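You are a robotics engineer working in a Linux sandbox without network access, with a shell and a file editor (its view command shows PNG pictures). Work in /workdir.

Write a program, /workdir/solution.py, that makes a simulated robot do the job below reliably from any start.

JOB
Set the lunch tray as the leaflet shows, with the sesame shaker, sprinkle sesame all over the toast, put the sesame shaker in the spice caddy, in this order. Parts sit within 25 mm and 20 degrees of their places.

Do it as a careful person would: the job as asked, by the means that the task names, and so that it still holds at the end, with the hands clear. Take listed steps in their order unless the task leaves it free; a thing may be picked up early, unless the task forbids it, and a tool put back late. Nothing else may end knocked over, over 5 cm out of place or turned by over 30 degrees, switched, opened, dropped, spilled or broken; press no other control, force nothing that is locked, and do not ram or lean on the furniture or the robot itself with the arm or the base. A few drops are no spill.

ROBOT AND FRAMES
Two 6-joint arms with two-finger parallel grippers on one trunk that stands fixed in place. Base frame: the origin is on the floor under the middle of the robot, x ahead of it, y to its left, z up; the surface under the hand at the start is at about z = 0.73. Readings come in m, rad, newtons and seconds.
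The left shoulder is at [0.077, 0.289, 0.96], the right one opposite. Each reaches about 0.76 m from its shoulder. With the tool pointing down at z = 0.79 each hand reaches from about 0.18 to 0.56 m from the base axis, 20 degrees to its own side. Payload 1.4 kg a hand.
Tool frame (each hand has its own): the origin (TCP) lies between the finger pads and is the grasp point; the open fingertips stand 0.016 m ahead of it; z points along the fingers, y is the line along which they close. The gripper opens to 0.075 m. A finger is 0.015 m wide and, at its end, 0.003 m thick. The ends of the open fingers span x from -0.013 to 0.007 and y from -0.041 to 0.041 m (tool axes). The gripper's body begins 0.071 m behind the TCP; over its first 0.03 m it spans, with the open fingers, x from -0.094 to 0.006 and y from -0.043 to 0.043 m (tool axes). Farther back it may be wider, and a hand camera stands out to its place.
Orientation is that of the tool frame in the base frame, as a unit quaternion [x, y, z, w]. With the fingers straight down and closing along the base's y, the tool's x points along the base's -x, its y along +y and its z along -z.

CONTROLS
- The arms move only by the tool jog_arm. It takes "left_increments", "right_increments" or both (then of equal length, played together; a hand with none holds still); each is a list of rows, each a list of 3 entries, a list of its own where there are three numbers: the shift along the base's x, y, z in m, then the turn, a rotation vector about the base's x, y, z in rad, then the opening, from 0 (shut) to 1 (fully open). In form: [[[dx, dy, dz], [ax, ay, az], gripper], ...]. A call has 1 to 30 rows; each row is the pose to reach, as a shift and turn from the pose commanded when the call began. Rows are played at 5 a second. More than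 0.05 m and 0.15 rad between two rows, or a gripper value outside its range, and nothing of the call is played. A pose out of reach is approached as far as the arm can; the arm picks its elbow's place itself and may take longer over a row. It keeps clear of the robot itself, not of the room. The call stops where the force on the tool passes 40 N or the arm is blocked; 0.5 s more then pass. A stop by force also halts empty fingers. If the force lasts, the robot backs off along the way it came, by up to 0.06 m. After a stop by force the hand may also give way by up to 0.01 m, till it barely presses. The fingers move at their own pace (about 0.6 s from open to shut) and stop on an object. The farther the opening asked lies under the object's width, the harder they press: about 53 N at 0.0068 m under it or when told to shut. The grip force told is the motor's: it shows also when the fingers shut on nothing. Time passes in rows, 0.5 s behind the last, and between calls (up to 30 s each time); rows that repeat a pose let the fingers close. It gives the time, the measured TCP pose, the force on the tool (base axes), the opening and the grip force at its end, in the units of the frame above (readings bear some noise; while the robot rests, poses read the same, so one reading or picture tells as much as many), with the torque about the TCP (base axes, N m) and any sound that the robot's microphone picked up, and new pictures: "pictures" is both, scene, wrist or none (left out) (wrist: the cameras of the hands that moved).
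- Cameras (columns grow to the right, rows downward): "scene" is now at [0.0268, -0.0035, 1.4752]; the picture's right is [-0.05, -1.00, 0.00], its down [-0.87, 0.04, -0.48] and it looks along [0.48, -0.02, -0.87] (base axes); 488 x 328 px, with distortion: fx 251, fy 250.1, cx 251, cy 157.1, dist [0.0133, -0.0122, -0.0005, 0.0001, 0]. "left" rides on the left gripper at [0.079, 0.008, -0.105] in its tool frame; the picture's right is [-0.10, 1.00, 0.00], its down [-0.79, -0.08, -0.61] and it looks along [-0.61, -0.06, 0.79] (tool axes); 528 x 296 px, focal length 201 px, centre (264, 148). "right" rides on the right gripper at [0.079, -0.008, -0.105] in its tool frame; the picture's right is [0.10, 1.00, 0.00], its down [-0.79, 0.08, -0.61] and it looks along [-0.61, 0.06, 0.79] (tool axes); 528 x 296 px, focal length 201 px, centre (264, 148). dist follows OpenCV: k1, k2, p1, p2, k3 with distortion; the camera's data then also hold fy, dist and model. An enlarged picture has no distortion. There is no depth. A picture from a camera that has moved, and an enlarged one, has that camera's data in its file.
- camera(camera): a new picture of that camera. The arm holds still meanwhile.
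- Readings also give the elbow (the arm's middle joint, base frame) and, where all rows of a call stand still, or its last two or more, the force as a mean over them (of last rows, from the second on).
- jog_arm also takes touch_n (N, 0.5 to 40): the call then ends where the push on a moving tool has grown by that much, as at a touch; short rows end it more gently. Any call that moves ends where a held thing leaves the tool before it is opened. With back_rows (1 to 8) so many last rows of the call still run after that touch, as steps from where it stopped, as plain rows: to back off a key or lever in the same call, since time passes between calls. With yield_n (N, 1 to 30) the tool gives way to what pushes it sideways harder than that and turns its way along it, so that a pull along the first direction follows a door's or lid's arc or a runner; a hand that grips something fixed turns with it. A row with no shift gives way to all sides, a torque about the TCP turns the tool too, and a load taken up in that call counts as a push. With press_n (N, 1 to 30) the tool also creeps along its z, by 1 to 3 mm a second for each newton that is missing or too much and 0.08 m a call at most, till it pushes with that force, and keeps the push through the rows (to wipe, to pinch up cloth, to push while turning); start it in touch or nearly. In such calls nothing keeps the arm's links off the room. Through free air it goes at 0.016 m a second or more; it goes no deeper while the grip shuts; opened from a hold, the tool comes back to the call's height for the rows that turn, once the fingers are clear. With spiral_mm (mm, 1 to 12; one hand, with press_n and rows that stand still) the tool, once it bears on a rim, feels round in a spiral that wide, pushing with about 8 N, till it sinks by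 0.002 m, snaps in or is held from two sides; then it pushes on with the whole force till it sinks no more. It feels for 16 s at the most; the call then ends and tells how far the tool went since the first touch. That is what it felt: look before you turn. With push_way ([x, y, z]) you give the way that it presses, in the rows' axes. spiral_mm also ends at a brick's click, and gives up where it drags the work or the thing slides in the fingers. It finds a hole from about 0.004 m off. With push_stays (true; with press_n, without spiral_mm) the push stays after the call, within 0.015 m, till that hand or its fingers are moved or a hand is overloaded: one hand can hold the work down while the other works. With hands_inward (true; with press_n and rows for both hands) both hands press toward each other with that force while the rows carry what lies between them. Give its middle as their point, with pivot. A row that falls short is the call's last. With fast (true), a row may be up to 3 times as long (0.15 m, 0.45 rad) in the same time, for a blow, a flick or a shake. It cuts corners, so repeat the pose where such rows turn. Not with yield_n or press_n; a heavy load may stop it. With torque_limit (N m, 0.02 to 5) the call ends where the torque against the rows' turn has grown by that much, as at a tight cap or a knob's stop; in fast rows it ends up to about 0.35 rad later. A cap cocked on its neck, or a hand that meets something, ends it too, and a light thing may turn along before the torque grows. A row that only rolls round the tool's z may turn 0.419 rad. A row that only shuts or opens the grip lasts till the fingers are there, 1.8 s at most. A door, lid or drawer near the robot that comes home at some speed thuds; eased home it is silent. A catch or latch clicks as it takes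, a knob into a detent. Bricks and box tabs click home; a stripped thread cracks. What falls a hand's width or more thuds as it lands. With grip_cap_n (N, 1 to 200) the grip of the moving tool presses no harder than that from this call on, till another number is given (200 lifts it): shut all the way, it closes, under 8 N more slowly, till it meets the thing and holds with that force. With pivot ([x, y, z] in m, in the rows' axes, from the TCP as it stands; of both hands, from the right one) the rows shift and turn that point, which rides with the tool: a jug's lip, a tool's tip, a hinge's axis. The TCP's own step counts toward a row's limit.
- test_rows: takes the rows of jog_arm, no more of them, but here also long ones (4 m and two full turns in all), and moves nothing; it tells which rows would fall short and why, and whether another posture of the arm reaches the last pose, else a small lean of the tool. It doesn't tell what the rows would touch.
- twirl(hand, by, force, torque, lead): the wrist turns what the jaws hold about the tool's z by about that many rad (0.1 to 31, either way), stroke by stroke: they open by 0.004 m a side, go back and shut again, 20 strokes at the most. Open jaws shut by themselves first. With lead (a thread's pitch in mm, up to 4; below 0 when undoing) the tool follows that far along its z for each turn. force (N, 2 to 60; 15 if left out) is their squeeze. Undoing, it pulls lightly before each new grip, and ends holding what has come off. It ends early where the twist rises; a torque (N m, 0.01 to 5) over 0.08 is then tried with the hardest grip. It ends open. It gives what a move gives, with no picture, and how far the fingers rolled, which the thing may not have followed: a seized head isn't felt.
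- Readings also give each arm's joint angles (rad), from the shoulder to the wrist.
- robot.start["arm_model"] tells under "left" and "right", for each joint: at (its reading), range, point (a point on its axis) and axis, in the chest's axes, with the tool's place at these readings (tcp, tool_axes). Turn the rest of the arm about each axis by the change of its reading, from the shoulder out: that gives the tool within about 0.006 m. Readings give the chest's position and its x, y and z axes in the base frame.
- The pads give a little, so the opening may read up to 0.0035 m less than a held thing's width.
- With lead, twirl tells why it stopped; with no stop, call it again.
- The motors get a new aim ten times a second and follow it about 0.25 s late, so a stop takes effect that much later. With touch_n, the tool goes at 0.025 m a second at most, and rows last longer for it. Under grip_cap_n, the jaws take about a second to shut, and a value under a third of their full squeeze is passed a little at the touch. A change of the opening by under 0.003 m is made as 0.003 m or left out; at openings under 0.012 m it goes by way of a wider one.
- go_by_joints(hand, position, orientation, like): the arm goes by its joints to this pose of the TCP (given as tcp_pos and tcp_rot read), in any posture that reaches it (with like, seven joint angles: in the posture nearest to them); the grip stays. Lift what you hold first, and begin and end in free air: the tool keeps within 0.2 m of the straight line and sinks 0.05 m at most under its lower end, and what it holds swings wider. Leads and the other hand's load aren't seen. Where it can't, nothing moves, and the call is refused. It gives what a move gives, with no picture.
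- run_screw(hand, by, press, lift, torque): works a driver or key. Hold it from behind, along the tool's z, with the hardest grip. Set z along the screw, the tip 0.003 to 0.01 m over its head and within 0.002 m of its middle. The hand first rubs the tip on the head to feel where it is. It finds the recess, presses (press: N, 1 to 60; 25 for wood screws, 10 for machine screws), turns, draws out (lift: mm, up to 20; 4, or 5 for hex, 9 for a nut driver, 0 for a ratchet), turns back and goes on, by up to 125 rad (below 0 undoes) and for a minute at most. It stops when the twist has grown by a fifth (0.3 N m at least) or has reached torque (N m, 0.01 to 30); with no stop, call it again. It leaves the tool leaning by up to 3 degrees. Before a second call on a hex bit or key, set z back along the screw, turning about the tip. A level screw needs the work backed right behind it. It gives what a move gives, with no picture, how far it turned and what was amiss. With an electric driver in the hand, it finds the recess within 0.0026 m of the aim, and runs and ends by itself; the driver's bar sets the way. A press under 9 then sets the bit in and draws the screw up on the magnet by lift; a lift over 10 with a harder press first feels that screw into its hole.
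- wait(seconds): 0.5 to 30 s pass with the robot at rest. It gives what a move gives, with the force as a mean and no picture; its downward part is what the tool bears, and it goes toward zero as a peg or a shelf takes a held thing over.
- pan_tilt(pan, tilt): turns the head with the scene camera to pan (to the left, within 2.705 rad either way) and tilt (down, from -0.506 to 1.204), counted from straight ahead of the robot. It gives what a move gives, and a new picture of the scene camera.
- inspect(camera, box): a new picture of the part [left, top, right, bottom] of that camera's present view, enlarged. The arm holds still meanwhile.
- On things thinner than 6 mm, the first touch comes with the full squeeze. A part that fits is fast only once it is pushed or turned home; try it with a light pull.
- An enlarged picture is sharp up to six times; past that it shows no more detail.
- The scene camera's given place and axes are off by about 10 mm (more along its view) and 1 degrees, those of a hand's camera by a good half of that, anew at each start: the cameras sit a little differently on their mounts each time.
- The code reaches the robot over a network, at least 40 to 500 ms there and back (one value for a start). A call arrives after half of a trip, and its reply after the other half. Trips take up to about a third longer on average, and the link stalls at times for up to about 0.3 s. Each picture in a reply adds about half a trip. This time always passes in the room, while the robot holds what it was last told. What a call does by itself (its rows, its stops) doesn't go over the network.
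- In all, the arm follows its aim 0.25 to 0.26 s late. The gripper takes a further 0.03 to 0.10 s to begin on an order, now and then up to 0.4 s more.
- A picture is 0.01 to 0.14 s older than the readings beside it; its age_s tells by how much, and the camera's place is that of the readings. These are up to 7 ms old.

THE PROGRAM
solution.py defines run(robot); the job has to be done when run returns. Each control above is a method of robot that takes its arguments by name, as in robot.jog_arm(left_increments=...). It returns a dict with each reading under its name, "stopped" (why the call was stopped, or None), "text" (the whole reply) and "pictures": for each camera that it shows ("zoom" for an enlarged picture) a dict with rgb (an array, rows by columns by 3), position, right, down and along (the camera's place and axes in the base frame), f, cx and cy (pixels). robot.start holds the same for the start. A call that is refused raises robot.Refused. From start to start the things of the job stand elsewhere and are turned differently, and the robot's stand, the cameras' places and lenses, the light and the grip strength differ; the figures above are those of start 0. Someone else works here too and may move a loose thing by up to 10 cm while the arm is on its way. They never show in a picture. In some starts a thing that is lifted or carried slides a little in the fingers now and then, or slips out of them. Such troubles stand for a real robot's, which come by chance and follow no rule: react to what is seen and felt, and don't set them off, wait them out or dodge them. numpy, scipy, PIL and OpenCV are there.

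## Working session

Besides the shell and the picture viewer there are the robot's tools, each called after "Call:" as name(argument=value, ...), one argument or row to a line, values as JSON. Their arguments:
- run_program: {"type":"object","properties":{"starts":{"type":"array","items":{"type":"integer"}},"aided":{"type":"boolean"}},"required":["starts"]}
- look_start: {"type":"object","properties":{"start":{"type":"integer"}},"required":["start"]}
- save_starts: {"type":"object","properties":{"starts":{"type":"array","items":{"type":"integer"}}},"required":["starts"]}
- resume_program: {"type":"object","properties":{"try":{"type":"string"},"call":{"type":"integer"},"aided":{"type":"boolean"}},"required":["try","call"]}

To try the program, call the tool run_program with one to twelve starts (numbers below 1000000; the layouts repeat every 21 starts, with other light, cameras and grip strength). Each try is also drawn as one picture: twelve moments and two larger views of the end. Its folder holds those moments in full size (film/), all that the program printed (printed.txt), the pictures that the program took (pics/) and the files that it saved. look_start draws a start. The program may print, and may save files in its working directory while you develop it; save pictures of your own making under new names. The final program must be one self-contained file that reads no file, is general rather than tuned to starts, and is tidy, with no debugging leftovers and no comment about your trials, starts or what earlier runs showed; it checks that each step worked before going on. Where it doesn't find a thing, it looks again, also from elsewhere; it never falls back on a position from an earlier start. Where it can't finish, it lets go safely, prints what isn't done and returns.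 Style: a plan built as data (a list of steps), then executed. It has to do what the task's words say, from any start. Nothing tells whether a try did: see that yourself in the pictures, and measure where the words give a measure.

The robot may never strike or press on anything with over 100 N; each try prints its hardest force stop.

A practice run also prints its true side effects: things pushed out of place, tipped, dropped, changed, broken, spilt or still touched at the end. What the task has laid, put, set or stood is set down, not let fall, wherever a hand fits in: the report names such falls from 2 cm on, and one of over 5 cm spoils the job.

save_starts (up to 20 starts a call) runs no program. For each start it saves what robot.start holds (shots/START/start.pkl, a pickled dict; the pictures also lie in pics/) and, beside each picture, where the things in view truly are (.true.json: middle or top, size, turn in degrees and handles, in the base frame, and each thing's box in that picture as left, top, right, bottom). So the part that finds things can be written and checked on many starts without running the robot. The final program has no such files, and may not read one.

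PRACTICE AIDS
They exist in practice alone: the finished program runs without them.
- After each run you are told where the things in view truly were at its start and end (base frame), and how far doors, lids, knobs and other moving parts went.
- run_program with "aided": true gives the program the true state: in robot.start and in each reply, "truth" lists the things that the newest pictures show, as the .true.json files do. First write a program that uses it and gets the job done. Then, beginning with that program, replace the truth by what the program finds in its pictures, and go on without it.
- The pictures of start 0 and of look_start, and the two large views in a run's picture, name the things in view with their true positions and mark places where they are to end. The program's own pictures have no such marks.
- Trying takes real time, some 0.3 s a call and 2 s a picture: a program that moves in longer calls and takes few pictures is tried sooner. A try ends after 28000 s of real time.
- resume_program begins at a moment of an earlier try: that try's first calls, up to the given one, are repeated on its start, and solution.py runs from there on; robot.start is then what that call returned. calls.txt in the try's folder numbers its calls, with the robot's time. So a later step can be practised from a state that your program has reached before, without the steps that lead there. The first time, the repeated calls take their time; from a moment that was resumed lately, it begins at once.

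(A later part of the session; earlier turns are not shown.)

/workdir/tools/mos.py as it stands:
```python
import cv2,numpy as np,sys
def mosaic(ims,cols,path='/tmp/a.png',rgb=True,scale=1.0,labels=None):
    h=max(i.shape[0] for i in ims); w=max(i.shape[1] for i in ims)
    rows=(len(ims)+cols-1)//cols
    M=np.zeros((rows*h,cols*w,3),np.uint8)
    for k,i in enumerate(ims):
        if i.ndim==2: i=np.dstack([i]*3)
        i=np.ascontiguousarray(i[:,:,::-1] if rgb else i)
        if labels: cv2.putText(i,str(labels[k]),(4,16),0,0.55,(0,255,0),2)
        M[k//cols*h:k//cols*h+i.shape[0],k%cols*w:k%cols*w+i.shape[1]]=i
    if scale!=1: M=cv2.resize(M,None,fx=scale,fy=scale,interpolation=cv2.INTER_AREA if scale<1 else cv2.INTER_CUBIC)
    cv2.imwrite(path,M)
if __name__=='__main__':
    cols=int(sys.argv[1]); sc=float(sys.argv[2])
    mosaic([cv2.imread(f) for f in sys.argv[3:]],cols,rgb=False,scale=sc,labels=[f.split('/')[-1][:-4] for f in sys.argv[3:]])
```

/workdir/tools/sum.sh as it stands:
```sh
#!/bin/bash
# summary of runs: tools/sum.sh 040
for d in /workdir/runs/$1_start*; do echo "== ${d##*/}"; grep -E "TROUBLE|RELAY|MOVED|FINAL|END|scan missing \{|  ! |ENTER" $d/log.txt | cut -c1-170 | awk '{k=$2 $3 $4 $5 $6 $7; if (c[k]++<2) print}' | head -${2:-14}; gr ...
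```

Call:
run_program(
  starts=[0,5,6,7,8,10],
  aided=true,
)

```text
start 0: the program ran to its end; ended at 980 s after 451 calls; force stops 0; side effects: none; picture: runs/045_start0/film.png
truly, at the start (base frame, m): lunch tray middle [0.417, -0.001, 0.738], turned -80.0 degrees; toast plate middle [0.366, 0.338, 0.74], turned -78.0 degrees; goulash bowl middle [0.3, -0.295, 0.758], turned -89.0 degrees; sprout salad dish middle [0.428, -0.292, 0.747], turned -99.0 degrees; small milk pack middle [0.253, -0.449, 0.766], turned -90.0 degrees; mandarin middle [0.439, -0.428, 0.75], turned 102.0 degrees; grape jelly cup middle [0.451, -0.569, 0.747], turned -43.0 degrees; school spoon middle [0.532, -0.384, 0.746], turned -102.0 degrees; drinking straw middle [0.583, -0.26, 0.797], turned -108.0 degrees; sesame shaker middle [0.607, 0.265, 0.773], turned 20.0 degrees; honey toast middle [0.367, 0.338, 0.743]; caddy top [0.589, 0.389, 0.735], turned -86.0 degrees; spoon rest middle [0.533, -0.377, 0.736], turned -102.0 degrees
truly, at the end (base frame, m): lunch tray middle [0.417, -0.001, 0.738], turned -80.0 degrees; toast plate middle [0.376, 0.059, 0.744], turned -67.0 degrees; goulash bowl middle [0.411, -0.108, 0.762], turned -98.0 degrees; sprout salad dish middle [0.499, -0.011, 0.751], turned -111.0 degrees; small milk pack middle [0.524, -0.114, 0.77], turned -80.0 degrees; mandarin middle [0.483, 0.143, 0.754], turned 96.0 degrees; grape jelly cup middle [0.503, 0.072, 0.751], turned -49.0 degrees; school spoon middle [0.328, -0.108, 0.738], turned -81.0 degrees; drinking straw middle [0.525, -0.115, 0.799], turned -125.0 degrees; sesame shaker middle [0.594, 0.379, 0.778], turned 8.0 degrees; honey toast middle [0.377, 0.058,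 0.747]; caddy top [0.589, 0.389, 0.735], turned -86.0 degrees

start 5: the program ran to its end; ended at 1859 s after 811 calls; force stops 0; side effects: ln shaker was dropped, not set down; picture: runs/045_start5/film.png
truly, at the start (base frame, m): lunch tray middle [0.289, 0.044, 0.738], turned -89.0 degrees; toast plate middle [0.257, 0.406, 0.74], turned -82.0 degrees; goulash bowl middle [0.229, -0.494, 0.758], turned 50.0 degrees; sprout salad dish middle [0.348, -0.239, 0.747], turned -93.0 degrees; small milk pack middle [0.34, -0.366, 0.766], turned -95.0 degrees; mandarin middle [0.237, -0.237, 0.75], turned 108.0 degrees; grape jelly cup middle [0.607, -0.288, 0.747], turned -149.0 degrees; school spoon middle [0.47, -0.318, 0.746], turned -97.0 degrees; drinking straw middle [0.5, -0.074, 0.797], turned -80.0 degrees; sesame shaker middle [0.518, 0.268, 0.773], turned -99.0 degrees; honey toast middle [0.257, 0.405, 0.743]; caddy top [0.448, 0.423, 0.735], turned -123.0 degrees; spoon rest middle [0.471, -0.311, 0.736], turned -97.0 degrees; straw holder middle [0.499, -0.074, 0.747], turned -80.0 degrees
truly, at the end (base frame, m): lunch tray middle [0.325, 0.042, 0.738], turned -89.0 degrees; toast plate middle [0.293, 0.115, 0.744], turned -81.0 degrees; goulash bowl middle [0.302, -0.061, 0.762], turned 54.0 degrees; sprout salad dish middle [0.407, 0.016, 0.751], turned -88.0 degrees; small milk pack middle [0.413, -0.091, 0.77], turned -89.0 degrees; mandarin middle [0.42, 0.174, 0.754], turned 64.0 degrees; grape jelly cup middle [0.426, 0.105, 0.751], turned -89.0 degrees; school spoon middle [0.217, -0.049, 0.738], turned -89.0 degrees; drinking straw middle [0.496, -0.129, 0.733], turned 27.0 degrees; sesame shaker middle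 [0.344, -0.003, 0.759], turned 68.0 degrees; honey toast middle [0.293, 0.114, 0.747]; caddy top [0.449, 0.433, 0.735], turned -131.0 degrees
Trouble: the straw isn't where it was
Trouble: the straw isn't in the fingers
Trouble: no clear way for the hand
Trouble: no clear way for the hand
Trouble: no clear way for the hand
Trouble: no clear way for the hand
Trouble: no clear way for the hand
Trouble: no clear way for the hand
Trouble: no clear way for the hand
Trouble: no clear way for the hand
Trouble: no clear way for the hand
Trouble: the spoon slipped out of the fingers
Trouble: the left arm was stopped: out of reach
Trouble: the left arm was stopped: out of reach
Trouble: the left arm was stopped: out of reach
Trouble: the left arm was stopped: out of reach
Trouble: the shaker slipped out of the fingers
Trouble: the shaker isn't found
Trouble: the shaker isn't found
Trouble: the shaker isn't found
Trouble: the shaker isn't found
Trouble: the shaker isn't found
Trouble: the shaker isn't found
Not done: stick_in straw, milk
Not done: sprinkle shaker, toast
Not done: set_thing shaker, caddy

start 6: the program ran to its end; ended at 1504 s after 732 calls; force stops 0; side effects: none; picture: runs/045_start6/film.png
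truly, at the start (base frame, m): lunch tray middle [0.475, 0.045, 0.738], turned -90.0 degrees; toast plate middle [0.403, 0.38, 0.74], turned -99.0 degrees; goulash bowl middle [0.396, -0.274, 0.758], turned 89.0 degrees; sprout salad dish middle [0.793, -0.199, 0.747], turned 0.0 degrees; small milk pack middle [0.525, -0.205, 0.766], turned -145.0 degrees; mandarin middle [0.473, -0.498, 0.75], turned 37.0 degrees; grape jelly cup middle [0.506, -0.41, 0.747], turned -27.0 degrees; school spoon middle [0.676, -0.273, 0.746], turned -100.0 degrees; drinking straw middle [0.606, -0.209, 0.797], turned -72.0 degrees; sesame shaker middle [0.582, 0.293, 0.773], turned -123.0 degrees; honey toast middle [0.403, 0.379, 0.743]; caddy top [0.668, 0.432, 0.735], turned -93.0 degrees
truly, at the end (base frame, m): lunch tray middle [0.475, 0.045, 0.738], turned -90.0 degrees; toast plate middle [0.443, 0.116, 0.744], turned -120.0 degrees; goulash bowl middle [0.45, -0.059, 0.762], turned 69.0 degrees; sprout salad dish middle [0.548, 0.016, 0.751], turned -43.0 degrees; small milk pack middle [0.565, -0.089, 0.77], turned -179.0 degrees; mandarin middle [0.573, 0.183, 0.754], turned 52.0 degrees; grape jelly cup middle [0.571, 0.108, 0.751], turned 49.0 degrees; school spoon middle [0.372, -0.043, 0.738], turned -92.0 degrees; sesame shaker middle [0.676, 0.426, 0.778], turned -136.0 degrees; honey toast middle [0.442, 0.116, 0.747]; caddy top [0.668, 0.432, 0.735], turned -93.0 degrees
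Trouble: the bowl slipped out of the fingers
Trouble: no grip for the milk
Trouble: the milk isn't where it was
Trouble: no grip for the milk
Trouble: the milk isn't where it was
Trouble: no grip for the milk
Trouble: the straw isn't where it was
Trouble: the straw isn't where it was
Trouble: the straw isn't where it was
Trouble: the straw isn't where it was
Trouble: the straw isn't where it was
Trouble: the shaker slipped out of the fingers
Not done: set_thing milk, tray
Not done: stick_in straw, milk

start 7: the program ran to its end; ended at 1019 s after 501 calls; force stops 0; side effects: none; picture: runs/045_start7/film.png
truly, at the start (base frame, m): lunch tray middle [0.376, 0.003, 0.738], turned -88.0 degrees; toast plate middle [0.294, 0.336, 0.74], turned -88.0 degrees; goulash bowl middle [0.253, -0.275, 0.758], turned -15.0 degrees; sprout salad dish middle [0.67, -0.306, 0.747], turned -99.0 degrees; small milk pack middle [0.612, -0.432, 0.766], turned 90.0 degrees; mandarin middle [0.327, -0.424, 0.75], turned 113.0 degrees; grape jelly cup middle [0.241, -0.476, 0.747], turned 150.0 degrees; school spoon middle [0.446, -0.392, 0.746], turned -122.0 degrees; drinking straw middle [0.419, -0.258, 0.797], turned -61.0 degrees; sesame shaker middle [0.523, 0.277, 0.773], turned 83.0 degrees; honey toast middle [0.294, 0.335, 0.743]; caddy top [0.474, 0.404, 0.735], turned -106.0 degrees; straw holder middle [0.419, -0.258, 0.747], turned -61.0 degrees; spoon rest middle [0.45, -0.385, 0.736], turned -122.0 degrees; spice caddy middle [0.474, 0.404, 0.741], turned -106.0 degrees; school lunch leaflet middle [0.724, 0.024, 0.863], turned -94.0 degrees
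truly, at the end (base frame, m): lunch tray middle [0.376, 0.003, 0.738], turned -88.0 degrees; toast plate middle [0.344, 0.074, 0.744], turned -116.0 degrees; goulash bowl middle [0.353, -0.104, 0.762], turned -15.0 degrees; sprout salad dish middle [0.457, -0.022, 0.751], turned -95.0 degrees; small milk pack middle [0.466, -0.13, 0.77], turned 92.0 degrees; mandarin middle [0.473, 0.137, 0.754], turned 114.0 degrees; grape jelly cup middle [0.474, 0.065, 0.751], turned 152.0 degrees; school spoon middle [0.273, -0.089, 0.738], turned -89.0 degrees; drinking straw middle [0.465, -0.129, 0.799], turned -74.0 degrees; sesame shaker middle [0.479, 0.398, 0.778], turned 70.0 degrees; honey toast middle [0.344, 0.073, 0.747]; caddy top [0.474, 0.404, 0.735], turned -106.0 degrees
Trouble: the left arm was stopped: out of reach
Trouble: the left arm was stopped: out of reach
Trouble: the left arm was stopped: out of reach
Trouble: the left arm was stopped: out of reach
Trouble: the left arm was stopped: out of reach
Trouble: the left arm was stopped: out of reach
Not done: sprinkle shaker, toast

start 8: the program ran to its end; ended at 873 s after 515 calls; force stops 0; side effects: none; picture: runs/045_start8/film.png
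truly, at the start (base frame, m): lunch tray middle [0.376, -0.029, 0.738], turned -90.0 degrees; toast plate middle [0.374, 0.319, 0.74], turned -90.0 degrees; goulash bowl middle [0.274, -0.315, 0.758], turned 119.0 degrees; sprout salad dish middle [0.443, -0.308, 0.747], turned -70.0 degrees; small milk pack middle [0.317, -0.443, 0.766], turned 17.0 degrees; mandarin middle [0.439, -0.431, 0.75], turned -156.0 degrees; grape jelly cup middle [0.661, -0.493, 0.747], turned 67.0 degrees; school spoon middle [0.546, -0.355, 0.746], turned -95.0 degrees; drinking straw middle [0.653, -0.323, 0.797], turned -56.0 degrees; sesame shaker middle [0.521, 0.218, 0.773], turned -3.0 degrees; honey toast middle [0.374, 0.319, 0.743]; spoon rest middle [0.547, -0.347, 0.736], turned -95.0 degrees
truly, at the end (base frame, m): lunch tray middle [0.376, -0.029, 0.738], turned -90.0 degrees; toast plate middle [0.347, 0.044, 0.744], turned -111.0 degrees; goulash bowl middle [0.35, -0.131, 0.762], turned 114.0 degrees; sprout salad dish middle [0.457, -0.053, 0.751], turned -76.0 degrees; small milk pack middle [0.465, -0.162, 0.77], turned 0.0 degrees; mandarin middle [0.473, 0.099, 0.754], turned -153.0 degrees; grape jelly cup middle [0.477, 0.033, 0.751], turned 110.0 degrees; school spoon middle [0.272, -0.12, 0.738], turned -90.0 degrees; sesame shaker middle [0.342, 0.4, 0.751], turned 57.0 degrees; honey toast middle [0.348, 0.043, 0.747]; caddy top [0.575, 0.357, 0.735], turned -82.0 degrees
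Trouble: the salad slipped out of the fingers
Trouble: the mandarin isn't where it was
Trouble: the shaker slipped out of the fingers
Trouble: the shaker isn't where it was
Trouble: the shaker isn't where it was
Trouble: the shaker isn't where it was
Trouble: the shaker isn't where it was
Trouble: the shaker isn't where it was
Trouble: the shaker isn't where it was
Trouble: the shaker isn't where it was
Trouble: the shaker isn't where it was
Trouble: the shaker isn't where it was
Trouble: the shaker isn't where it was
Trouble: the shaker isn't where it was
Not done: sprinkle shaker, toast
Not done: set_thing shaker, caddy

start 10: the program ran to its end; ended at 1242 s after 524 calls; force stops 0; side effects: none; picture: runs/045_start10/film.png
truly, at the start (base frame, m): lunch tray middle [0.421, 0.058, 0.738], turned -90.0 degrees; toast plate middle [0.42, 0.446, 0.74], turned -114.0 degrees; goulash bowl middle [0.326, -0.239, 0.758], turned 7.0 degrees; sprout salad dish middle [0.471, -0.203, 0.747], turned -93.0 degrees; small milk pack middle [0.442, -0.342, 0.766], turned 179.0 degrees; mandarin middle [0.361, -0.463, 0.75], turned -116.0 degrees; grape jelly cup middle [0.34, -0.362, 0.747], turned -172.0 degrees; school spoon middle [0.617, -0.34, 0.746], turned -110.0 degrees; drinking straw middle [0.607, -0.132, 0.797], turned -89.0 degrees; sesame shaker middle [0.622, 0.209, 0.773], turned 111.0 degrees; honey toast middle [0.42, 0.445, 0.743]; caddy top [0.635, 0.34, 0.735], turned 111.0 degrees; straw holder middle [0.607, -0.132, 0.747], turned -89.0 degrees
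truly, at the end (base frame, m): lunch tray middle [0.421, 0.058, 0.738], turned -90.0 degrees; toast plate middle [0.39, 0.127, 0.744], turned -116.0 degrees; goulash bowl middle [0.397, -0.044, 0.762], turned 3.0 degrees; sprout salad dish middle [0.505, 0.036, 0.751], turned -97.0 degrees; small milk pack middle [0.509, -0.071, 0.77], turned -179.0 degrees; mandarin middle [0.516, 0.196, 0.754], turned -119.0 degrees; grape jelly cup middle [0.521, 0.123, 0.751], turned -141.0 degrees; school spoon middle [0.315, -0.027, 0.738], turned -90.0 degrees; drinking straw middle [0.51, -0.071, 0.799], turned -74.0 degrees; sesame shaker middle [0.636, 0.336, 0.778], turned 116.0 degrees; honey toast middle [0.388, 0.127, 0.747]; caddy top [0.635, 0.34, 0.735], turned 111.0 degrees
Trouble: the bowl isn't where it was
```

```bash
cd /workdir && tools/sum.sh 045 22 2>&1 | cut -c1-200
```

```text
== 045_start0
[27]   MOVED toast plate [366. 338. 740.] -> [375. 343. 740.] tilt 0 yaw -78.0 -72.0
[108]   MOVED sprout salad dish [ 428. -292.  747.] -> [ 433. -290.  749.] tilt 3 yaw -99.0 -107.0
[235] ENTER 0.0006
[451] END cpu 32
[451] FINAL pla[6 1] bow[-2  1] sal[-1 -3] mil[-5 -3] man[ 4 -7] jel[ 5 -2] spo[4 1]
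[428] seeds [70 31 30 39 43 42 20 45 55] n 627 on 514 
doses 4 [425]   dose spots [1 6] tips [132. 132.] way [70.  0.] mouth [90. 90.]
== 045_start10
[27]   MOVED toast plate [420. 446. 740.] -> [430. 442. 740.] tilt 0 yaw -114.0 -120.0
[71]   MOVED goulash bowl [ 326. -239.  758.] -> [ 284. -201.  758.] tilt 0 yaw 7.0 7.0
[72] TROUBLE the bowl isn't where it was
[251] ENTER 0.0006
[262] RELAY [ 440. -200.  730.]
[524] END cpu 39
[524] FINAL pla[3 0] bow[-4  1] sal[-3  2] mil[-6 -1] man[-4 -2] jel[-3  1] spo[-1  1]
[500] seeds [19 80 17 16 33 32 53 33 43] n 566 on 455 
doses 6 [497]   dose spots [3] tips [132.] way [80. 30.] mouth [71.]
== 045_start5
[72]   MOVED goulash bowl [ 229. -494.  758.] -> [ 232. -499.  759.] tilt 1 yaw 50.0 58.0
[113]   MOVED sprout salad dish [ 348. -239.  747.] -> [ 352. -236.  749.] tilt 3 yaw -93.0 -88.0
[173] TROUBLE the straw isn't where it was
[225] TROUBLE the straw isn't in the fingers
[225] TROUBLE no clear way for the hand
[225] TROUBLE no clear way for the hand
[226]   MOVED drinking straw [386. -93. 880.] -> [ 476. -138.  733.] tilt 90 yaw -63.0 35.0
[255] scan missing {'straw'} tra0.72 lea1.00 pla0.87 toa0.60 bow0.73 mil0.79 jel0.73 man0.99 sal0.97 spo1.00 str0.13 sha0.58 cad0.72
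[296] scan missing {'straw'} tra0.68 lea0.99 pla0.86 toa0.60 bow0.74 mil0.79 jel0.84 man0.98 sal0.94 spo1.00 str0.13 sha0.59 cad0.73
[309]   MOVED lunch tray [288.  44. 738.] -> [313.  42. 738.] tilt 0 yaw -89.0 -89.0
[309]   MOVED toast plate [256. 117. 744.] -> [281. 115. 744.] tilt 0 yaw -81.0 -81.0
[309]   MOVED goulash bowl [267. -59. 762.] -> [291. -61. 762.] tilt 0 yaw 54.0 54.0
[309]   MOVED sprout salad dish [368.  18. 751.] -> [393.  16. 751.] tilt 0 yaw -89.0 -89.0
[309]   MOVED small milk pack [378. -89. 770.] -> [402. -91. 770.] tilt 0 yaw -89.0 -89.0
[309]   MOVED mandarin [384. 176. 754.] -> [408. 175. 754.] tilt 0 yaw 63.0 63.0
[309]   MOVED grape jelly cup [389. 107. 751.] -> [414. 106. 751.] tilt 0 yaw -89.0 -89.0
[310]   MOVED lunch tray [313.  42. 738.] -> [325.  42. 738.] tilt 0 yaw -89.0 -89.0
[310]   MOVED toast plate [281. 115. 744.] -> [293. 115. 744.] tilt 0 yaw -81.0 -81.0
[310]   MOVED goulash bowl [291. -61. 762.] -> [302. -61. 762.] tilt 0 yaw 54.0 54.0
[310]   MOVED sprout salad dish [393.  16. 751.] -> [404.  16. 751.] tilt 0 yaw -89.0 -89.0
[310]   MOVED small milk pack [402. -91. 770.] -> [413. -91. 770.] tilt 0 yaw -89.0 -90.0
[310]   MOVED mandarin [408. 175. 754.] -> [420. 174. 754.] tilt 0 yaw 63.0 64.0
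[590] seeds [ 6  9 10 41 55  9 16 17 21] n 381 on 266 
doses 6 [498]   dose spots [0 1 2 5] tips [132. 132. 132. 132.] way [70.  0.] mouth [74.
== 045_start6
[26]   MOVED toast plate [403. 380. 740.] -> [408. 379. 740.] tilt 0 yaw -99.0 -103.0
[79]   ! jog_arm stopped in row 10 (right hand): the held thing left the tool; the commanded pose is now the measured one stopped in row 10 (right hand): the held thing l
[79] TROUBLE the bowl slipped out of the fingers
[134]   MOVED sprout salad dish [ 795. -197.  747.] -> [ 800. -197.  767.] tilt 33 yaw 1.0 -7.0
[246] ENTER 0.0006
[257] scan missing {'straw'} tra0.88 lea0.94 pla0.98 toa0.75 bow0.75 mil0.65 jel0.91 man0.94 sal0.96 spo1.00 str0.29 sha0.66 cad0.86
[257] RELAY None
[257] TROUBLE no grip for the milk
[263] scan missing {'straw'} tra0.88 lea0.94 pla0.98 toa0.75 bow0.75 mil0.64 jel0.91 man0.94 sal0.96 spo0.99 str0.30 sha0.66 cad0.86
[266] TROUBLE the milk isn't where it was
[274] scan missing {'straw'} tra0.87 lea0.94 pla0.98 toa0.75 bow0.75 mil0.63 jel0.91 man0.94 sal0.96 spo1.00 str0.29 sha0.65 cad0.86
[274] RELAY None
[274] TROUBLE no grip for the milk
[280] scan missing {'straw'} tra0.87 lea0.94 pla0.98 toa0.75 bow0.75 mil0.63 jel0.91 man0.94 sal0.96 spo0.99 str0.29 sha0.65 cad0.86
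[283] TROUBLE the milk isn't where it was
[300] scan missing {'straw'} str0.00
[308] TROUBLE the straw isn't where it was
[319] TROUBLE the straw isn't where it was
[330] scan missing {'straw'} str0.00
[376] RELAY [280. -80. 730.]
[442] RELAY [280. -60. 730.]
[531]   MOVED straw holder [ 606. -209.  747.] -> [ 553. -206.  747.] tilt 0 yaw -72.0 -154.0
[708] seeds [20 14  7 14 25 18 26 10 19] n 317 on 226 
doses 7 [705]   dose spots [1 2 7] tips [132. 132. 132.] way [230.  20.] mouth [ 74.  94
== 045_start7
[182] ENTER 0.0006
[357]   ! jog_arm None left hand out of reach, approached as far as the arm can: row 1 (row 1: joint 6 at its end (1 is at the shoulder); short by 0.013 m and 0.017 rad)
[357] TROUBLE the left arm was stopped: out of reach
[377]   ! jog_arm None left hand out of reach, approached as far as the arm can: row 1 (row 1: joint 6 at its end (1 is at the shoulder); short by 0.006 m and 0.0 rad)
[377] TROUBLE the left arm was stopped: out of reach
[501] END cpu 42
[501] FINAL pla[0 1] bow[ 0 -2] sal[ 3 -2] mil[ 1 -4] man[3 5] jel[3 1] spo[2 1]
[460] seeds [69 14 18 14 34 38 38 12 31] n 467 on 385 
doses 2 [345]   dose spots [1 2 3 4] tips [123.2 124.5 125.8 127.1] way [70. 10.] mouth 
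== 045_start8
[118]   ! jog_arm stopped in row 9 (right hand): the held thing left the tool; the commanded pose is now the measured one stopped in row 9 (right hand): the held thing le
[118] TROUBLE the salad slipped out of the fingers
[237] ENTER 0.0012
[251]   MOVED mandarin [ 439. -431.  750.] -> [ 453. -352.  750.] tilt 0 yaw -156.0 -150.0
[252] TROUBLE the mandarin isn't where it was
[400]   ! jog_arm stopped in row 8 (left hand): the held thing left the tool; the commanded pose is now the measured one stopped in row 8 (left hand): the held thing left
[400] TROUBLE the shaker slipped out of the fingers
[411] TROUBLE the shaker isn't where it was
[421] TROUBLE the shaker isn't where it was
[515] END cpu 55
[515] FINAL pla[-1  2] bow[-4 -1] sal[-1 -1] mil[-2  0] man[6 0] jel[0 2] spo[5 3]
[398] seeds [1 0 1 1 0 0 0 0 2] n 44 on 12 
doses 1 [395]   dose spots [0 1 2 3] tips [118.  119.3 120.6 121.9] way [60. 30.] mouth 
```

```bash
cd /workdir && sed -n '/^\[16[0-9]\]/,/^\[23[0-9]\]/p' runs/045_start5/log.txt | cut -c1-250 | head -60; echo; sed -n '/^\[31[0-9]\]/,$p' runs/045_start5/log.txt | grep -v "look\|MOVED" | cut -c1-220 | head -70
```

```text
[161]   fingers 0.065 width 0.0644 grip 0.0 F [0.4 0.4 0.8]
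[170] scan missing  tra0.75 lea0.99 pla0.87 toa0.60 bow0.74 mil0.80 jel0.73 man0.86 sal0.97 spo1.00 str0.70 sha0.64 cad0.74
[170] TAKE straw right tilt 12 at [  0.1  -0.1 112.1] cock [0.0, 0.0, 0.0] cost 0.6 cpu 16
[173] TROUBLE the straw isn't where it was
[173] look r straw d [0 0 0 0 0 0] tra 0.46/24 bow 0.54/13 mil 0.69/26 man 1.00/26 sal 0.38/16 str 0.00/16 sha 0.62/16 cad 0.57/21 | straw pos [502.3 -70.1 735. ] tilt 0.0 TRUE [0.5, -0.074, 0.797] z0 0.735 tilt 0 yaw -80.0
[182] scan missing  tra0.75 lea0.99 pla0.86 toa0.61 bow0.74 mil0.79 jel0.73 man0.88 sal0.97 spo1.00 str0.71 sha0.64 cad0.73
[182] TAKE straw right tilt 12 at [  0.1  -0.1 112.1] cock [0.0, 0.0, 0.0] cost 0.6 cpu 18
[186] look r straw d [ 0 -1  0 -3  1 -1] tra 0.58/24 bow 0.57/14 mil 0.71/31 man 1.00/27 sal 0.50/16 str 0.56/16 sha 0.69/16 cad 0.57/21 | straw pos [511.8 -65.3 735. ] tilt 0.0 TRUE [0.5, -0.074, 0.797] z0 0.735 tilt 0 yaw -80.0
[190] look r straw d [ 0  0  0 -2  1  0] tra 0.56/25 bow 0.69/13 mil 0.60/35 man 1.00/27 sal 0.50/18 str 0.69/16 sha 0.69/16 cad 0.30/20 | straw pos [514.9 -69.4 735. ] tilt 0.0 TRUE [0.5, -0.074, 0.797] z0 0.735 tilt 0 yaw -80.0
[193]   reach err [-0.1 -1.  -3.1 -2.1  2.  -1.6] F [-2.3 -2.1 -1.4]
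[218]   fingers 0.006 width 0.0056 grip 0.9 F [-1.2 -1.1 -1.6]
[221]   reach err [ 1.2  0.9  2.2 -0.2 -0.7  5.8] F [3.2 3.8 1. ]
[222] look r None d [ 0  0  0 -1 -1  0] tra 0.50/22 bow 0.62/16 mil 0.55/49 man 0.96/28 sha 0.62/16 cad 0.44/18 str 0.85/13 | straw pos [513.7 -69.1 774.5] tilt 2.2 TRUE [0.5, -0.078, 0.836] z0 0.774 tilt 4 yaw -64.0
[224]   travel heights [47.  88.1] cost 0.51
[225] look r milk d [-1  0  0 -1  4  2] tra 0.82/33 pla 1.00/15 bow 0.71/17 mil 0.84/43 man 1.00/25 sal 0.93/29 cad 0.76/25 str 0.07/14 | straw pos [397.5 -86.7 816.5] tilt 0.3 TRUE [0.386, -0.093, 0.88] z0 0.818 tilt 2 yaw -63.0
[225] TROUBLE the straw isn't in the fingers
[225] TROUBLE no clear way for the hand
[225] TROUBLE no clear way for the hand
[225] TROUBLE no clear way for the hand
[225] TROUBLE no clear way for the hand
[225] TROUBLE no clear way for the hand
[225] TROUBLE no clear way for the hand
[225] TROUBLE no clear way for the hand
[225] TROUBLE no clear way for the hand
[225] TROUBLE no clear way for the hand
[225] TAKE mandarin right tilt 33 at [-0.  -3.6 24.6] cock [0.0, 0.0, 0.0] cost 1.1 cpu 20
[226]   MOVED drinking straw [386. -93. 880.] -> [ 476. -138.  733.] tilt 90 yaw -63.0 35.0
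[227] look r mandarin d [ 1  1  0  5 -4  0] tra 0.32/22 pla 0.76/17 bow 0.50/34 mil 0.50/32 man 0.97/31 cad 1.00/6 | mandarin pos [ 254.7 -233.1  730. ] tilt 0.0 TRUE [0.237, -0.237, 0.75] z0 0.73 tilt 0 yaw 108.0
[229] look r mandarin d [ 0  0  0  1  0 -1] tra 0.30/23 pla 0.40/5 bow 0.38/32 mil 0.40/20 man 0.89/44 | mandarin pos [ 254.9 -233.7  730. ] tilt 0.0 TRUE [0.237, -0.237, 0.75] z0 0.73 tilt 0 yaw 108.0
[232]   fingers 0.000 width 0.0512 grip 6.0 F [-0.2 -0.9  0.7]

[310]   reach err [-4.6  0.8 -0.6 -2.7  9.8  1. ] F [-8.2  2.1  1.6]
[311]   fingers 0.016 width 0.0155 grip 0.1 F [-0.2  0.   0.9]
[320] sticks_out False
[320] scan missing {'straw'} tra0.68 lea0.99 pla0.91 toa0.60 bow0.75 mil0.76 jel0.82 man0.99 sal0.96 spo1.00 str0.13 sha0.65 cad0.74
[320] TAKE spoon right tilt 12 at [-20.3  -0.   17.3] cock [0.0, 0.0, 0.0] cost 2.6 cpu 27
[325]   reach err [  2.2   0.8  -1.    2.5 -14.3  -3.8] F [-2.2 -0.4  0. ]
[332]   fingers 0.000 width 0.0125 grip 21.0 F [-0.7  0.2  2.6]
[336]   ! jog_arm stopped in row 15 (right hand): the held thing left the tool; the commanded pose is now the measured one stopped in row 15 (right hand): the held thing left the tool; the commanded pose is now the measu
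[336] TROUBLE the spoon slipped out of the fingers
[344] sticks_out False
[344] scan missing {'straw'} tra0.76 lea0.99 pla0.92 toa0.59 bow0.76 mil0.76 jel0.80 man0.99 sal0.97 spo1.00 str0.13 sha0.64 cad0.73
[344] TAKE spoon right tilt 12 at [-20.3  -0.   17.3] cock [0.0, 0.0, 0.0] cost 2.7 cpu 31
[353]   reach err [ 0.4 -0.1 -0.4  3.1 -7.3  4.3] F [-2.3 -0.2  7.9]
[354]   fingers 0.000 width 0.0122 grip 21.5 F [0.5 4.3 9.1]
[359]   travel heights [12.  65.2] cost 0.46
[365]   reach err [ -1.9  -3.    0.5 -10.8   2.9   0.2] F [ 0.5 -0.1 -0.1]
[369]   fingers 0.023 width 0.0231 grip 0.1 F [-1.8  0.3  5.8]
[379] sticks_out False
[379] scan missing {'straw'} tra0.75 lea0.99 pla0.93 toa0.60 bow0.74 mil0.76 jel0.81 man0.99 sal0.95 spo0.99 str0.13 sha0.64 cad0.74
[379] TAKE shaker left tilt 56 at [-2.2  0.  52.3] cock [0.0, 0.0, 0.0] cost 4.2 cpu 34
[388]   fingers 0.000 width 0.0409 grip 23.1 F [ 1.7  0.  -0.1]
[392]   travel heights [12. 12.] cost 0.18
[393] seeds [0 0 0 0 0 0 0 0 0] n 85 on 2 
[395]   travel heights [12.8 38. ] cost 0.29
[408]   dose spots [0 1 2 3] tips [118.  119.3 120.6 121.9] way [70.  0.] mouth [59. 72. 80. 63.]
[410]   travel heights [38. 12.] cost 0.29
[411] seeds [0 1 0 0 0 0 0 0 1] n 84 on 9 
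[413]   travel heights [12. 38.] cost 0.29
[426]   dose spots [0 2 3 4] tips [123.2 124.5 125.8 127.1] way [70.  0.] mouth [64. 84. 67. 69.]
[428]   travel heights [38. 12.] cost 0.29
[429] seeds [ 2  1  1 34 44  3  0 11 18] n 264 on 170 
[431]   travel heights [12. 38.] cost 0.29
[444]   dose spots [0 1 2 6] tips [128.4 129.6 130.9 132. ] way [70.  0.] mouth [ 70.  86.  90. 100.]
[446]   travel heights [38. 12.] cost 0.29
[447] seeds [ 5  8 13 36 44  7 16 18 26] n 383 on 261 
[449]   travel heights [12. 38.] cost 0.29
[462]   dose spots [0 1 2 5] tips [132. 132. 132. 132.] way [70.  0.] mouth [73. 89. 91. 78.]
[464]   travel heights [38. 12.] cost 0.29
[465] seeds [ 5  7 14 37 46  7 16 20 24] n 390 on 263 
[467]   travel heights [12. 38.] cost 0.29
[480]   dose spots [0 1 2 5] tips [132. 132. 132. 132.] way [70.  0.] mouth [73. 89. 91. 80.]
[482]   travel heights [38. 12.] cost 0.29
[483] seeds [ 5  6 13 35 48  7 17 18 23] n 387 on 260 
[485]   travel heights [12.4 38. ] cost 0.29
[498]   dose spots [0 1 2 5] tips [132. 132. 132. 132.] way [70.  0.] mouth [74. 90. 92. 83.]
[500]   travel heights [38. 12.] cost 0.34
[501] seeds [ 5  6 13 35 45  7 17 20 21] n 380 on 257 
[507] sticks_out False
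[507] scan missing {'straw'} tra0.76 lea1.00 pla0.92 toa0.60 bow0.76 mil0.76 jel0.80 man0.98 sal0.96 spo0.99 str0.13 cad0.75
[509]   travel heights [12. 12.] cost 0.07
[510] seeds [ 5  6 14 34 49  8 17 20 24] n 387 on 262 
[512]   travel heights [12. 38.] cost 0.32
[517]   ! jog_arm None left hand out of reach, approached as far as the arm can: row 1 (row 1: joint 6 at its end (1 is at the shoulder); short by 0.013 m and 0.017 rad)
[517] TROUBLE the left arm was stopped: out of reach
[521]   travel heights [38.2 12. ] cost 0.32
[527] sticks_out False
[527] scan missing {'straw'} tra0.74 lea1.00 pla0.93 toa0.60 bow0.75 mil0.77 jel0.79 man0.99 sal0.97 spo0.99 str0.13 cad0.74
[529]   travel heights [12.4 12.4] cost 0.07
[530] seeds [ 6  9 10 42 56  9 15 17 23] n 387 on 272 
[532]   travel heights [15.6 38. ] cost 0.32
[537]   ! jog_arm None left hand out of reach, approached as far as the arm can: row 1 (row 1: joint 6 at its end (1 is at the shoulder); short by 0.01 m and 0.0 rad)
[537] TROUBLE the left arm was stopped: out of reach
[541]   travel heights [38.3 12. ] cost 0.31
[547] sticks_out False
[547] scan missing {'straw'} tra0.75 lea1.00 pla0.93 toa0.59 bow0.76 mil0.77 jel0.79 man0.99 sal0.97 spo0.99 str0.13 cad0.75
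[549]   travel heights [14.3 14.3] cost 0.09
[550] seeds [ 7  8 10 43 56  7 15 14 20] n 380 on 262 
[552]   travel heights [15.4 38. ] cost 0.32
[557]   ! jog_arm None left hand out of reach, approached as far as the arm can: row 1 (row 1: joint 6 at its end (1 is at the shoulder); short by 0.011 m and 0.0 rad)
[557] TROUBLE the left arm was stopped: out of reach
```

```bash
cd /workdir/runs/045_start5 && python3 ../../tools/mos.py 2 1.5 v173.jpg v186.jpg v222.jpg v225.jpg
```

```text
(no output)
```

View /tmp/a.png

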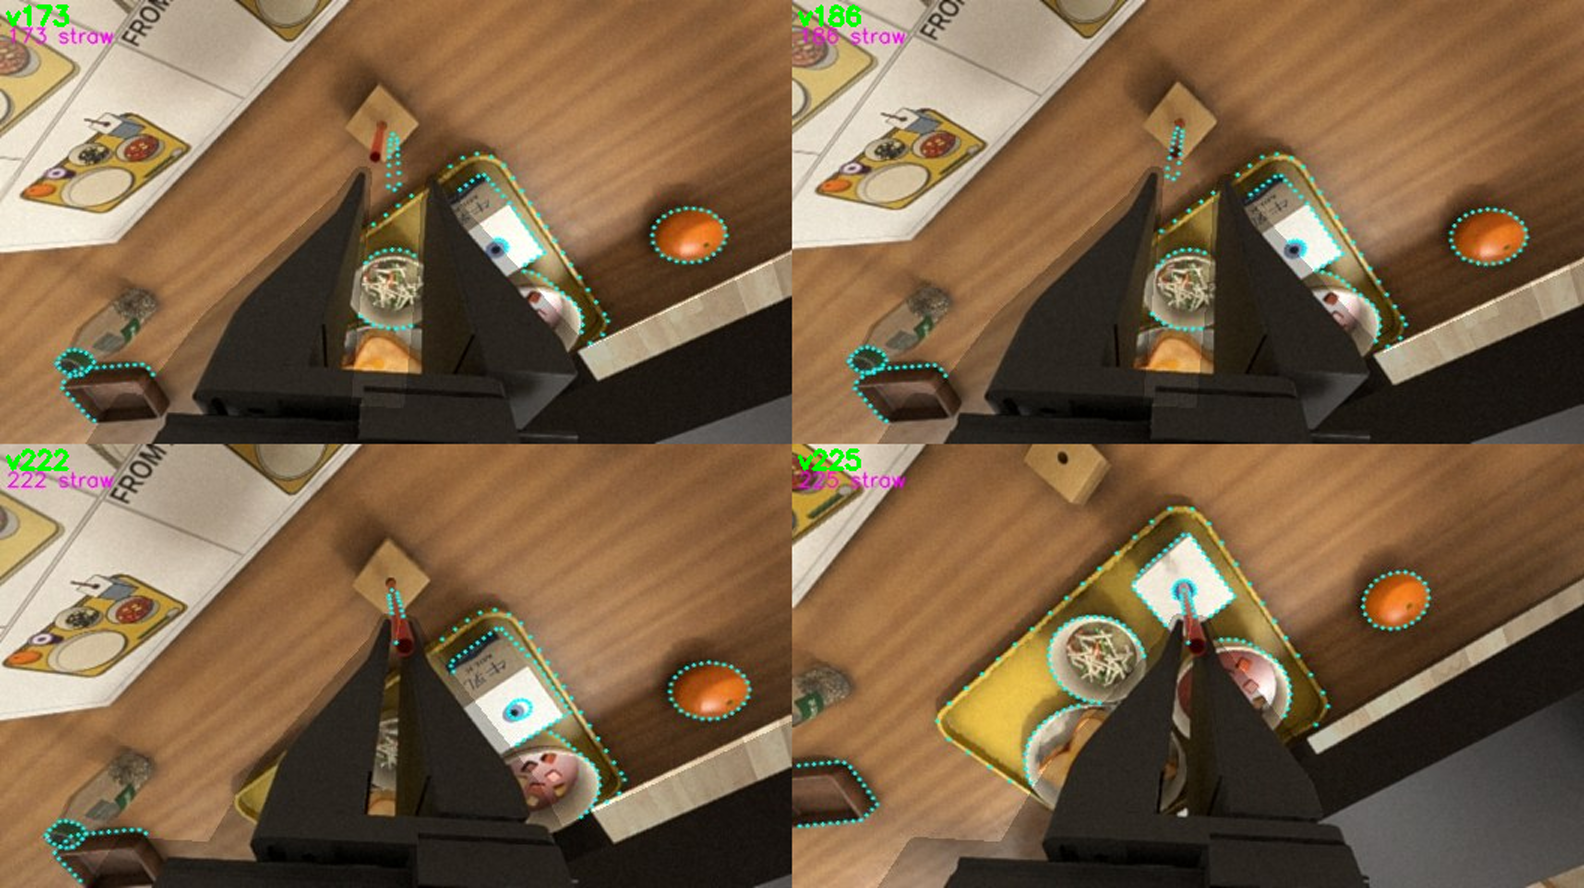

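```bash
cd /workdir && sed -n '/^\[57[0-9]\]/,/^\[63[0-9]\]/p' runs/045_start5/log.txt | cut -c1-260 | head -24; echo; sed -n '/^\[39[0-9]\]/,/^\[42[0-9]\]/p' runs/045_start8/log.txt | cut -c1-260 | head -14; echo;  sed -n '/^\[70[0-9]\]/,$p' runs/045_start6/log.txt | cut -c1-260 | head -24; grep -n "^ *\(59[0-9]\|60[0-3]\)" runs/045_start5/calls.txt | cut -c1-200
```

```text
[570] seeds [ 4  7 15 37 47  7 17 21 24] n 385 on 261 
[572]   travel heights [16.3 38. ] cost 0.33
[573] look l plate d [ 0  1  1  3 -3  1] tra 0.96/26 pla 0.77/35 bow 0.29/41 mil 0.07/54 jel 0.22/37 man 0.93/28 sal 0.43/35 sha 1.00/17 | shaker pos [380.8 118.9 767.2] tilt 0.3 TRUE [0.365, 0.115, 0.811] z0 0.764 tilt 9 yaw -111.0
[577]   ! jog_arm None left hand out of reach, approached as far as the arm can: row 1 (row 1: joint 6 at its end (1 is at the shoulder); short by 0.009 m and 0.017 rad)
[577] TROUBLE the left arm was stopped: out of reach
[581]   travel heights [38.1 12. ] cost 0.32
[587] sticks_out False
[587] scan missing {'straw'} tra0.72 lea1.00 pla0.93 toa0.60 bow0.76 mil0.77 jel0.79 man0.99 sal0.97 spo0.99 str0.13 cad0.74
[589]   travel heights [12.3 12.3] cost 0.07
[590] seeds [ 6  9 10 41 55  9 16 17 21] n 381 on 266 
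[592]   travel heights [13.3 38. ] cost 0.33
[593] look l plate d [ 1  0  1  2 -4  0] tra 0.75/12 pla 0.75/67 bow 0.31/39 mil 0.11/55 jel 0.22/37 man 0.93/28 sal 0.42/36 sha 1.00/17 | shaker pos [382.6 116.7 768.1] tilt 0.5 TRUE [0.366, 0.113, 0.811] z0 0.765 tilt 9 yaw -111.0
[597]   ! jog_arm None left hand out of reach, approached as far as the arm can: row 1 (row 1: joint 6 at its end (1 is at the shoulder); short by 0.008 m and 0.0 rad)
[597] TROUBLE the left arm was stopped: out of reach
[599]   ! jog_arm stopped in row 14 (left hand): the held thing left the tool; the commanded pose is now the measured one stopped in row 14 (left hand): the held thing left the tool; the commanded pose is now the measured one
[599] TROUBLE the shaker slipped out of the fingers
[607] sticks_out False
[607] scan missing {'straw', 'shaker'} tra0.74 lea0.99 pla0.86 toa0.60 bow0.69 mil0.76 jel0.80 man0.99 sal0.89 spo0.99 str0.13 sha0.18 cad0.76
[609] look r None d [ 1 -1  1  0 -5 -5] tra 0.38/16 mil 0.91/43 | 
[610] scan missing {'straw', 'shaker'} sha0.09
[613] look l None d [ 0  0  0 -3 -1  3] tra 0.75/28 jel 0.79/47 man 1.00/22 sal 0.80/20 cad 0.44/32 | 
[614] scan missing {'straw', 'shaker'} sha0.03
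[618] look r None d [ 0  1  0  2 -1  0] tra 0.64/33 mil 1.00/40 jel 0.87/39 man 0.92/25 sal 1.00/22 | 
[619] scan missing {'straw', 'shaker'} sha0.02

[395]   dose spots [0 1 2 3] tips [118.  119.3 120.6 121.9] way [60. 30.] mouth [77. 61. 62. 74.]
[397]   travel heights [38.9 12. ] cost 0.28
[398] seeds [1 0 1 1 0 0 0 0 2] n 44 on 12 
[400]   ! jog_arm stopped in row 8 (left hand): the held thing left the tool; the commanded pose is now the measured one stopped in row 8 (left hand): the held thing left the tool; the commanded pose is now the measured one
[400] TROUBLE the shaker slipped out of the fingers
[408] sticks_out True
[408] scan missing  tra0.72 lea1.00 pla0.98 toa0.79 bow0.76 mil0.52 jel0.83 man0.99 sal0.95 spo1.00 sha0.36 cad0.90
[408] TAKE shaker left tilt 52 at [-0.2 -0.9 54. ] cock [0.0, 0.0, 0.0] cost 4.2 cpu 35
[411] TROUBLE the shaker isn't where it was
[411] look l shaker d [0 0 0 0 0 0] tra 0.20/15 sha 0.12/16 cad 0.85/46 | shaker pos [337.8 338.1 730. ] tilt 0.0 TRUE [0.342, 0.4, 0.751] z0 0.722 tilt 90 yaw 57.0
[419] sticks_out True
[419] scan missing  tra0.72 lea1.00 pla0.98 toa0.78 bow0.75 mil0.53 jel0.84 man1.00 sal0.96 spo1.00 sha0.32 cad0.90
[419] TAKE shaker left tilt 52 at [-0.2  0.9 54. ] cock [0.0, 0.0, 0.0] cost 4.2 cpu 37
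[421] TROUBLE the shaker isn't where it was

[705]   dose spots [1 2 7] tips [132. 132. 132.] way [230.  20.] mouth [ 74.  94. 104.]
[707]   travel heights [37.9 12. ] cost 0.30
[708] seeds [20 14  7 14 25 18 26 10 19] n 317 on 226 
[714] sticks_out False
[714] scan missing  tra0.81 lea0.94 pla0.97 toa0.73 bow0.74 mil0.65 jel0.89 man0.85 sal0.95 spo1.00 str0.45 cad0.86
[716]   travel heights [12.5 34. ] cost 0.25
[717] look l caddy d [-1  0 -1  0  3  0] tra 0.86/21 jel 1.00/4 man 0.80/15 str 0.00/20 cad 0.24/55 sha 0.79/19 | shaker pos [664.2 429.9 763.5] tilt 0.4 TRUE [0.667, 0.429, 0.806] z0 0.76 tilt 6 yaw -135.0
[719] look l caddy d [ 0  0  0 -2  2  1] tra 0.86/22 jel 1.00/5 man 0.73/15 str 0.00/20 cad 0.26/57 sha 0.84/19 | shaker pos [665.7 430.2 762.9] tilt 0.3 TRUE [0.669, 0.429, 0.806] z0 0.761 tilt 6 yaw -136.0
[723]   fingers 0.052 width 0.0517 grip 0.2 F [ 1.3  1.8 -0.2]
[732] sticks_out False
[732] scan missing  tra0.76 lea0.94 pla0.98 toa0.74 bow0.75 mil0.63 jel0.87 man0.86 sal0.96 spo1.00 str0.46 sha0.63 cad0.72
[732] END cpu 95
[732] FINAL pla[ 1 -1] bow[-2  0] sal[ 4 -9] mil[-1  1] man[-4  1] jel[-1 -3] spo[2 4]
590:590 1306.1 s inspect
591:591 1307.7 s jog_arm
592:592 1313.8 s jog_arm
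593:593 1314.0 s camera
594:594 1319.3 s jog_arm
595:595 1324.8 s jog_arm
596:596 1329.5 s jog_arm
597:597 1330.4 s jog_arm
598:598 1336.3 s jog_arm
599:599 1340.9 s jog_arm
600:600 1344.6 s jog_arm
601:601 1348.7 s jog_arm
602:602 1348.9 s inspect
603:603 1349.2 s inspect
```

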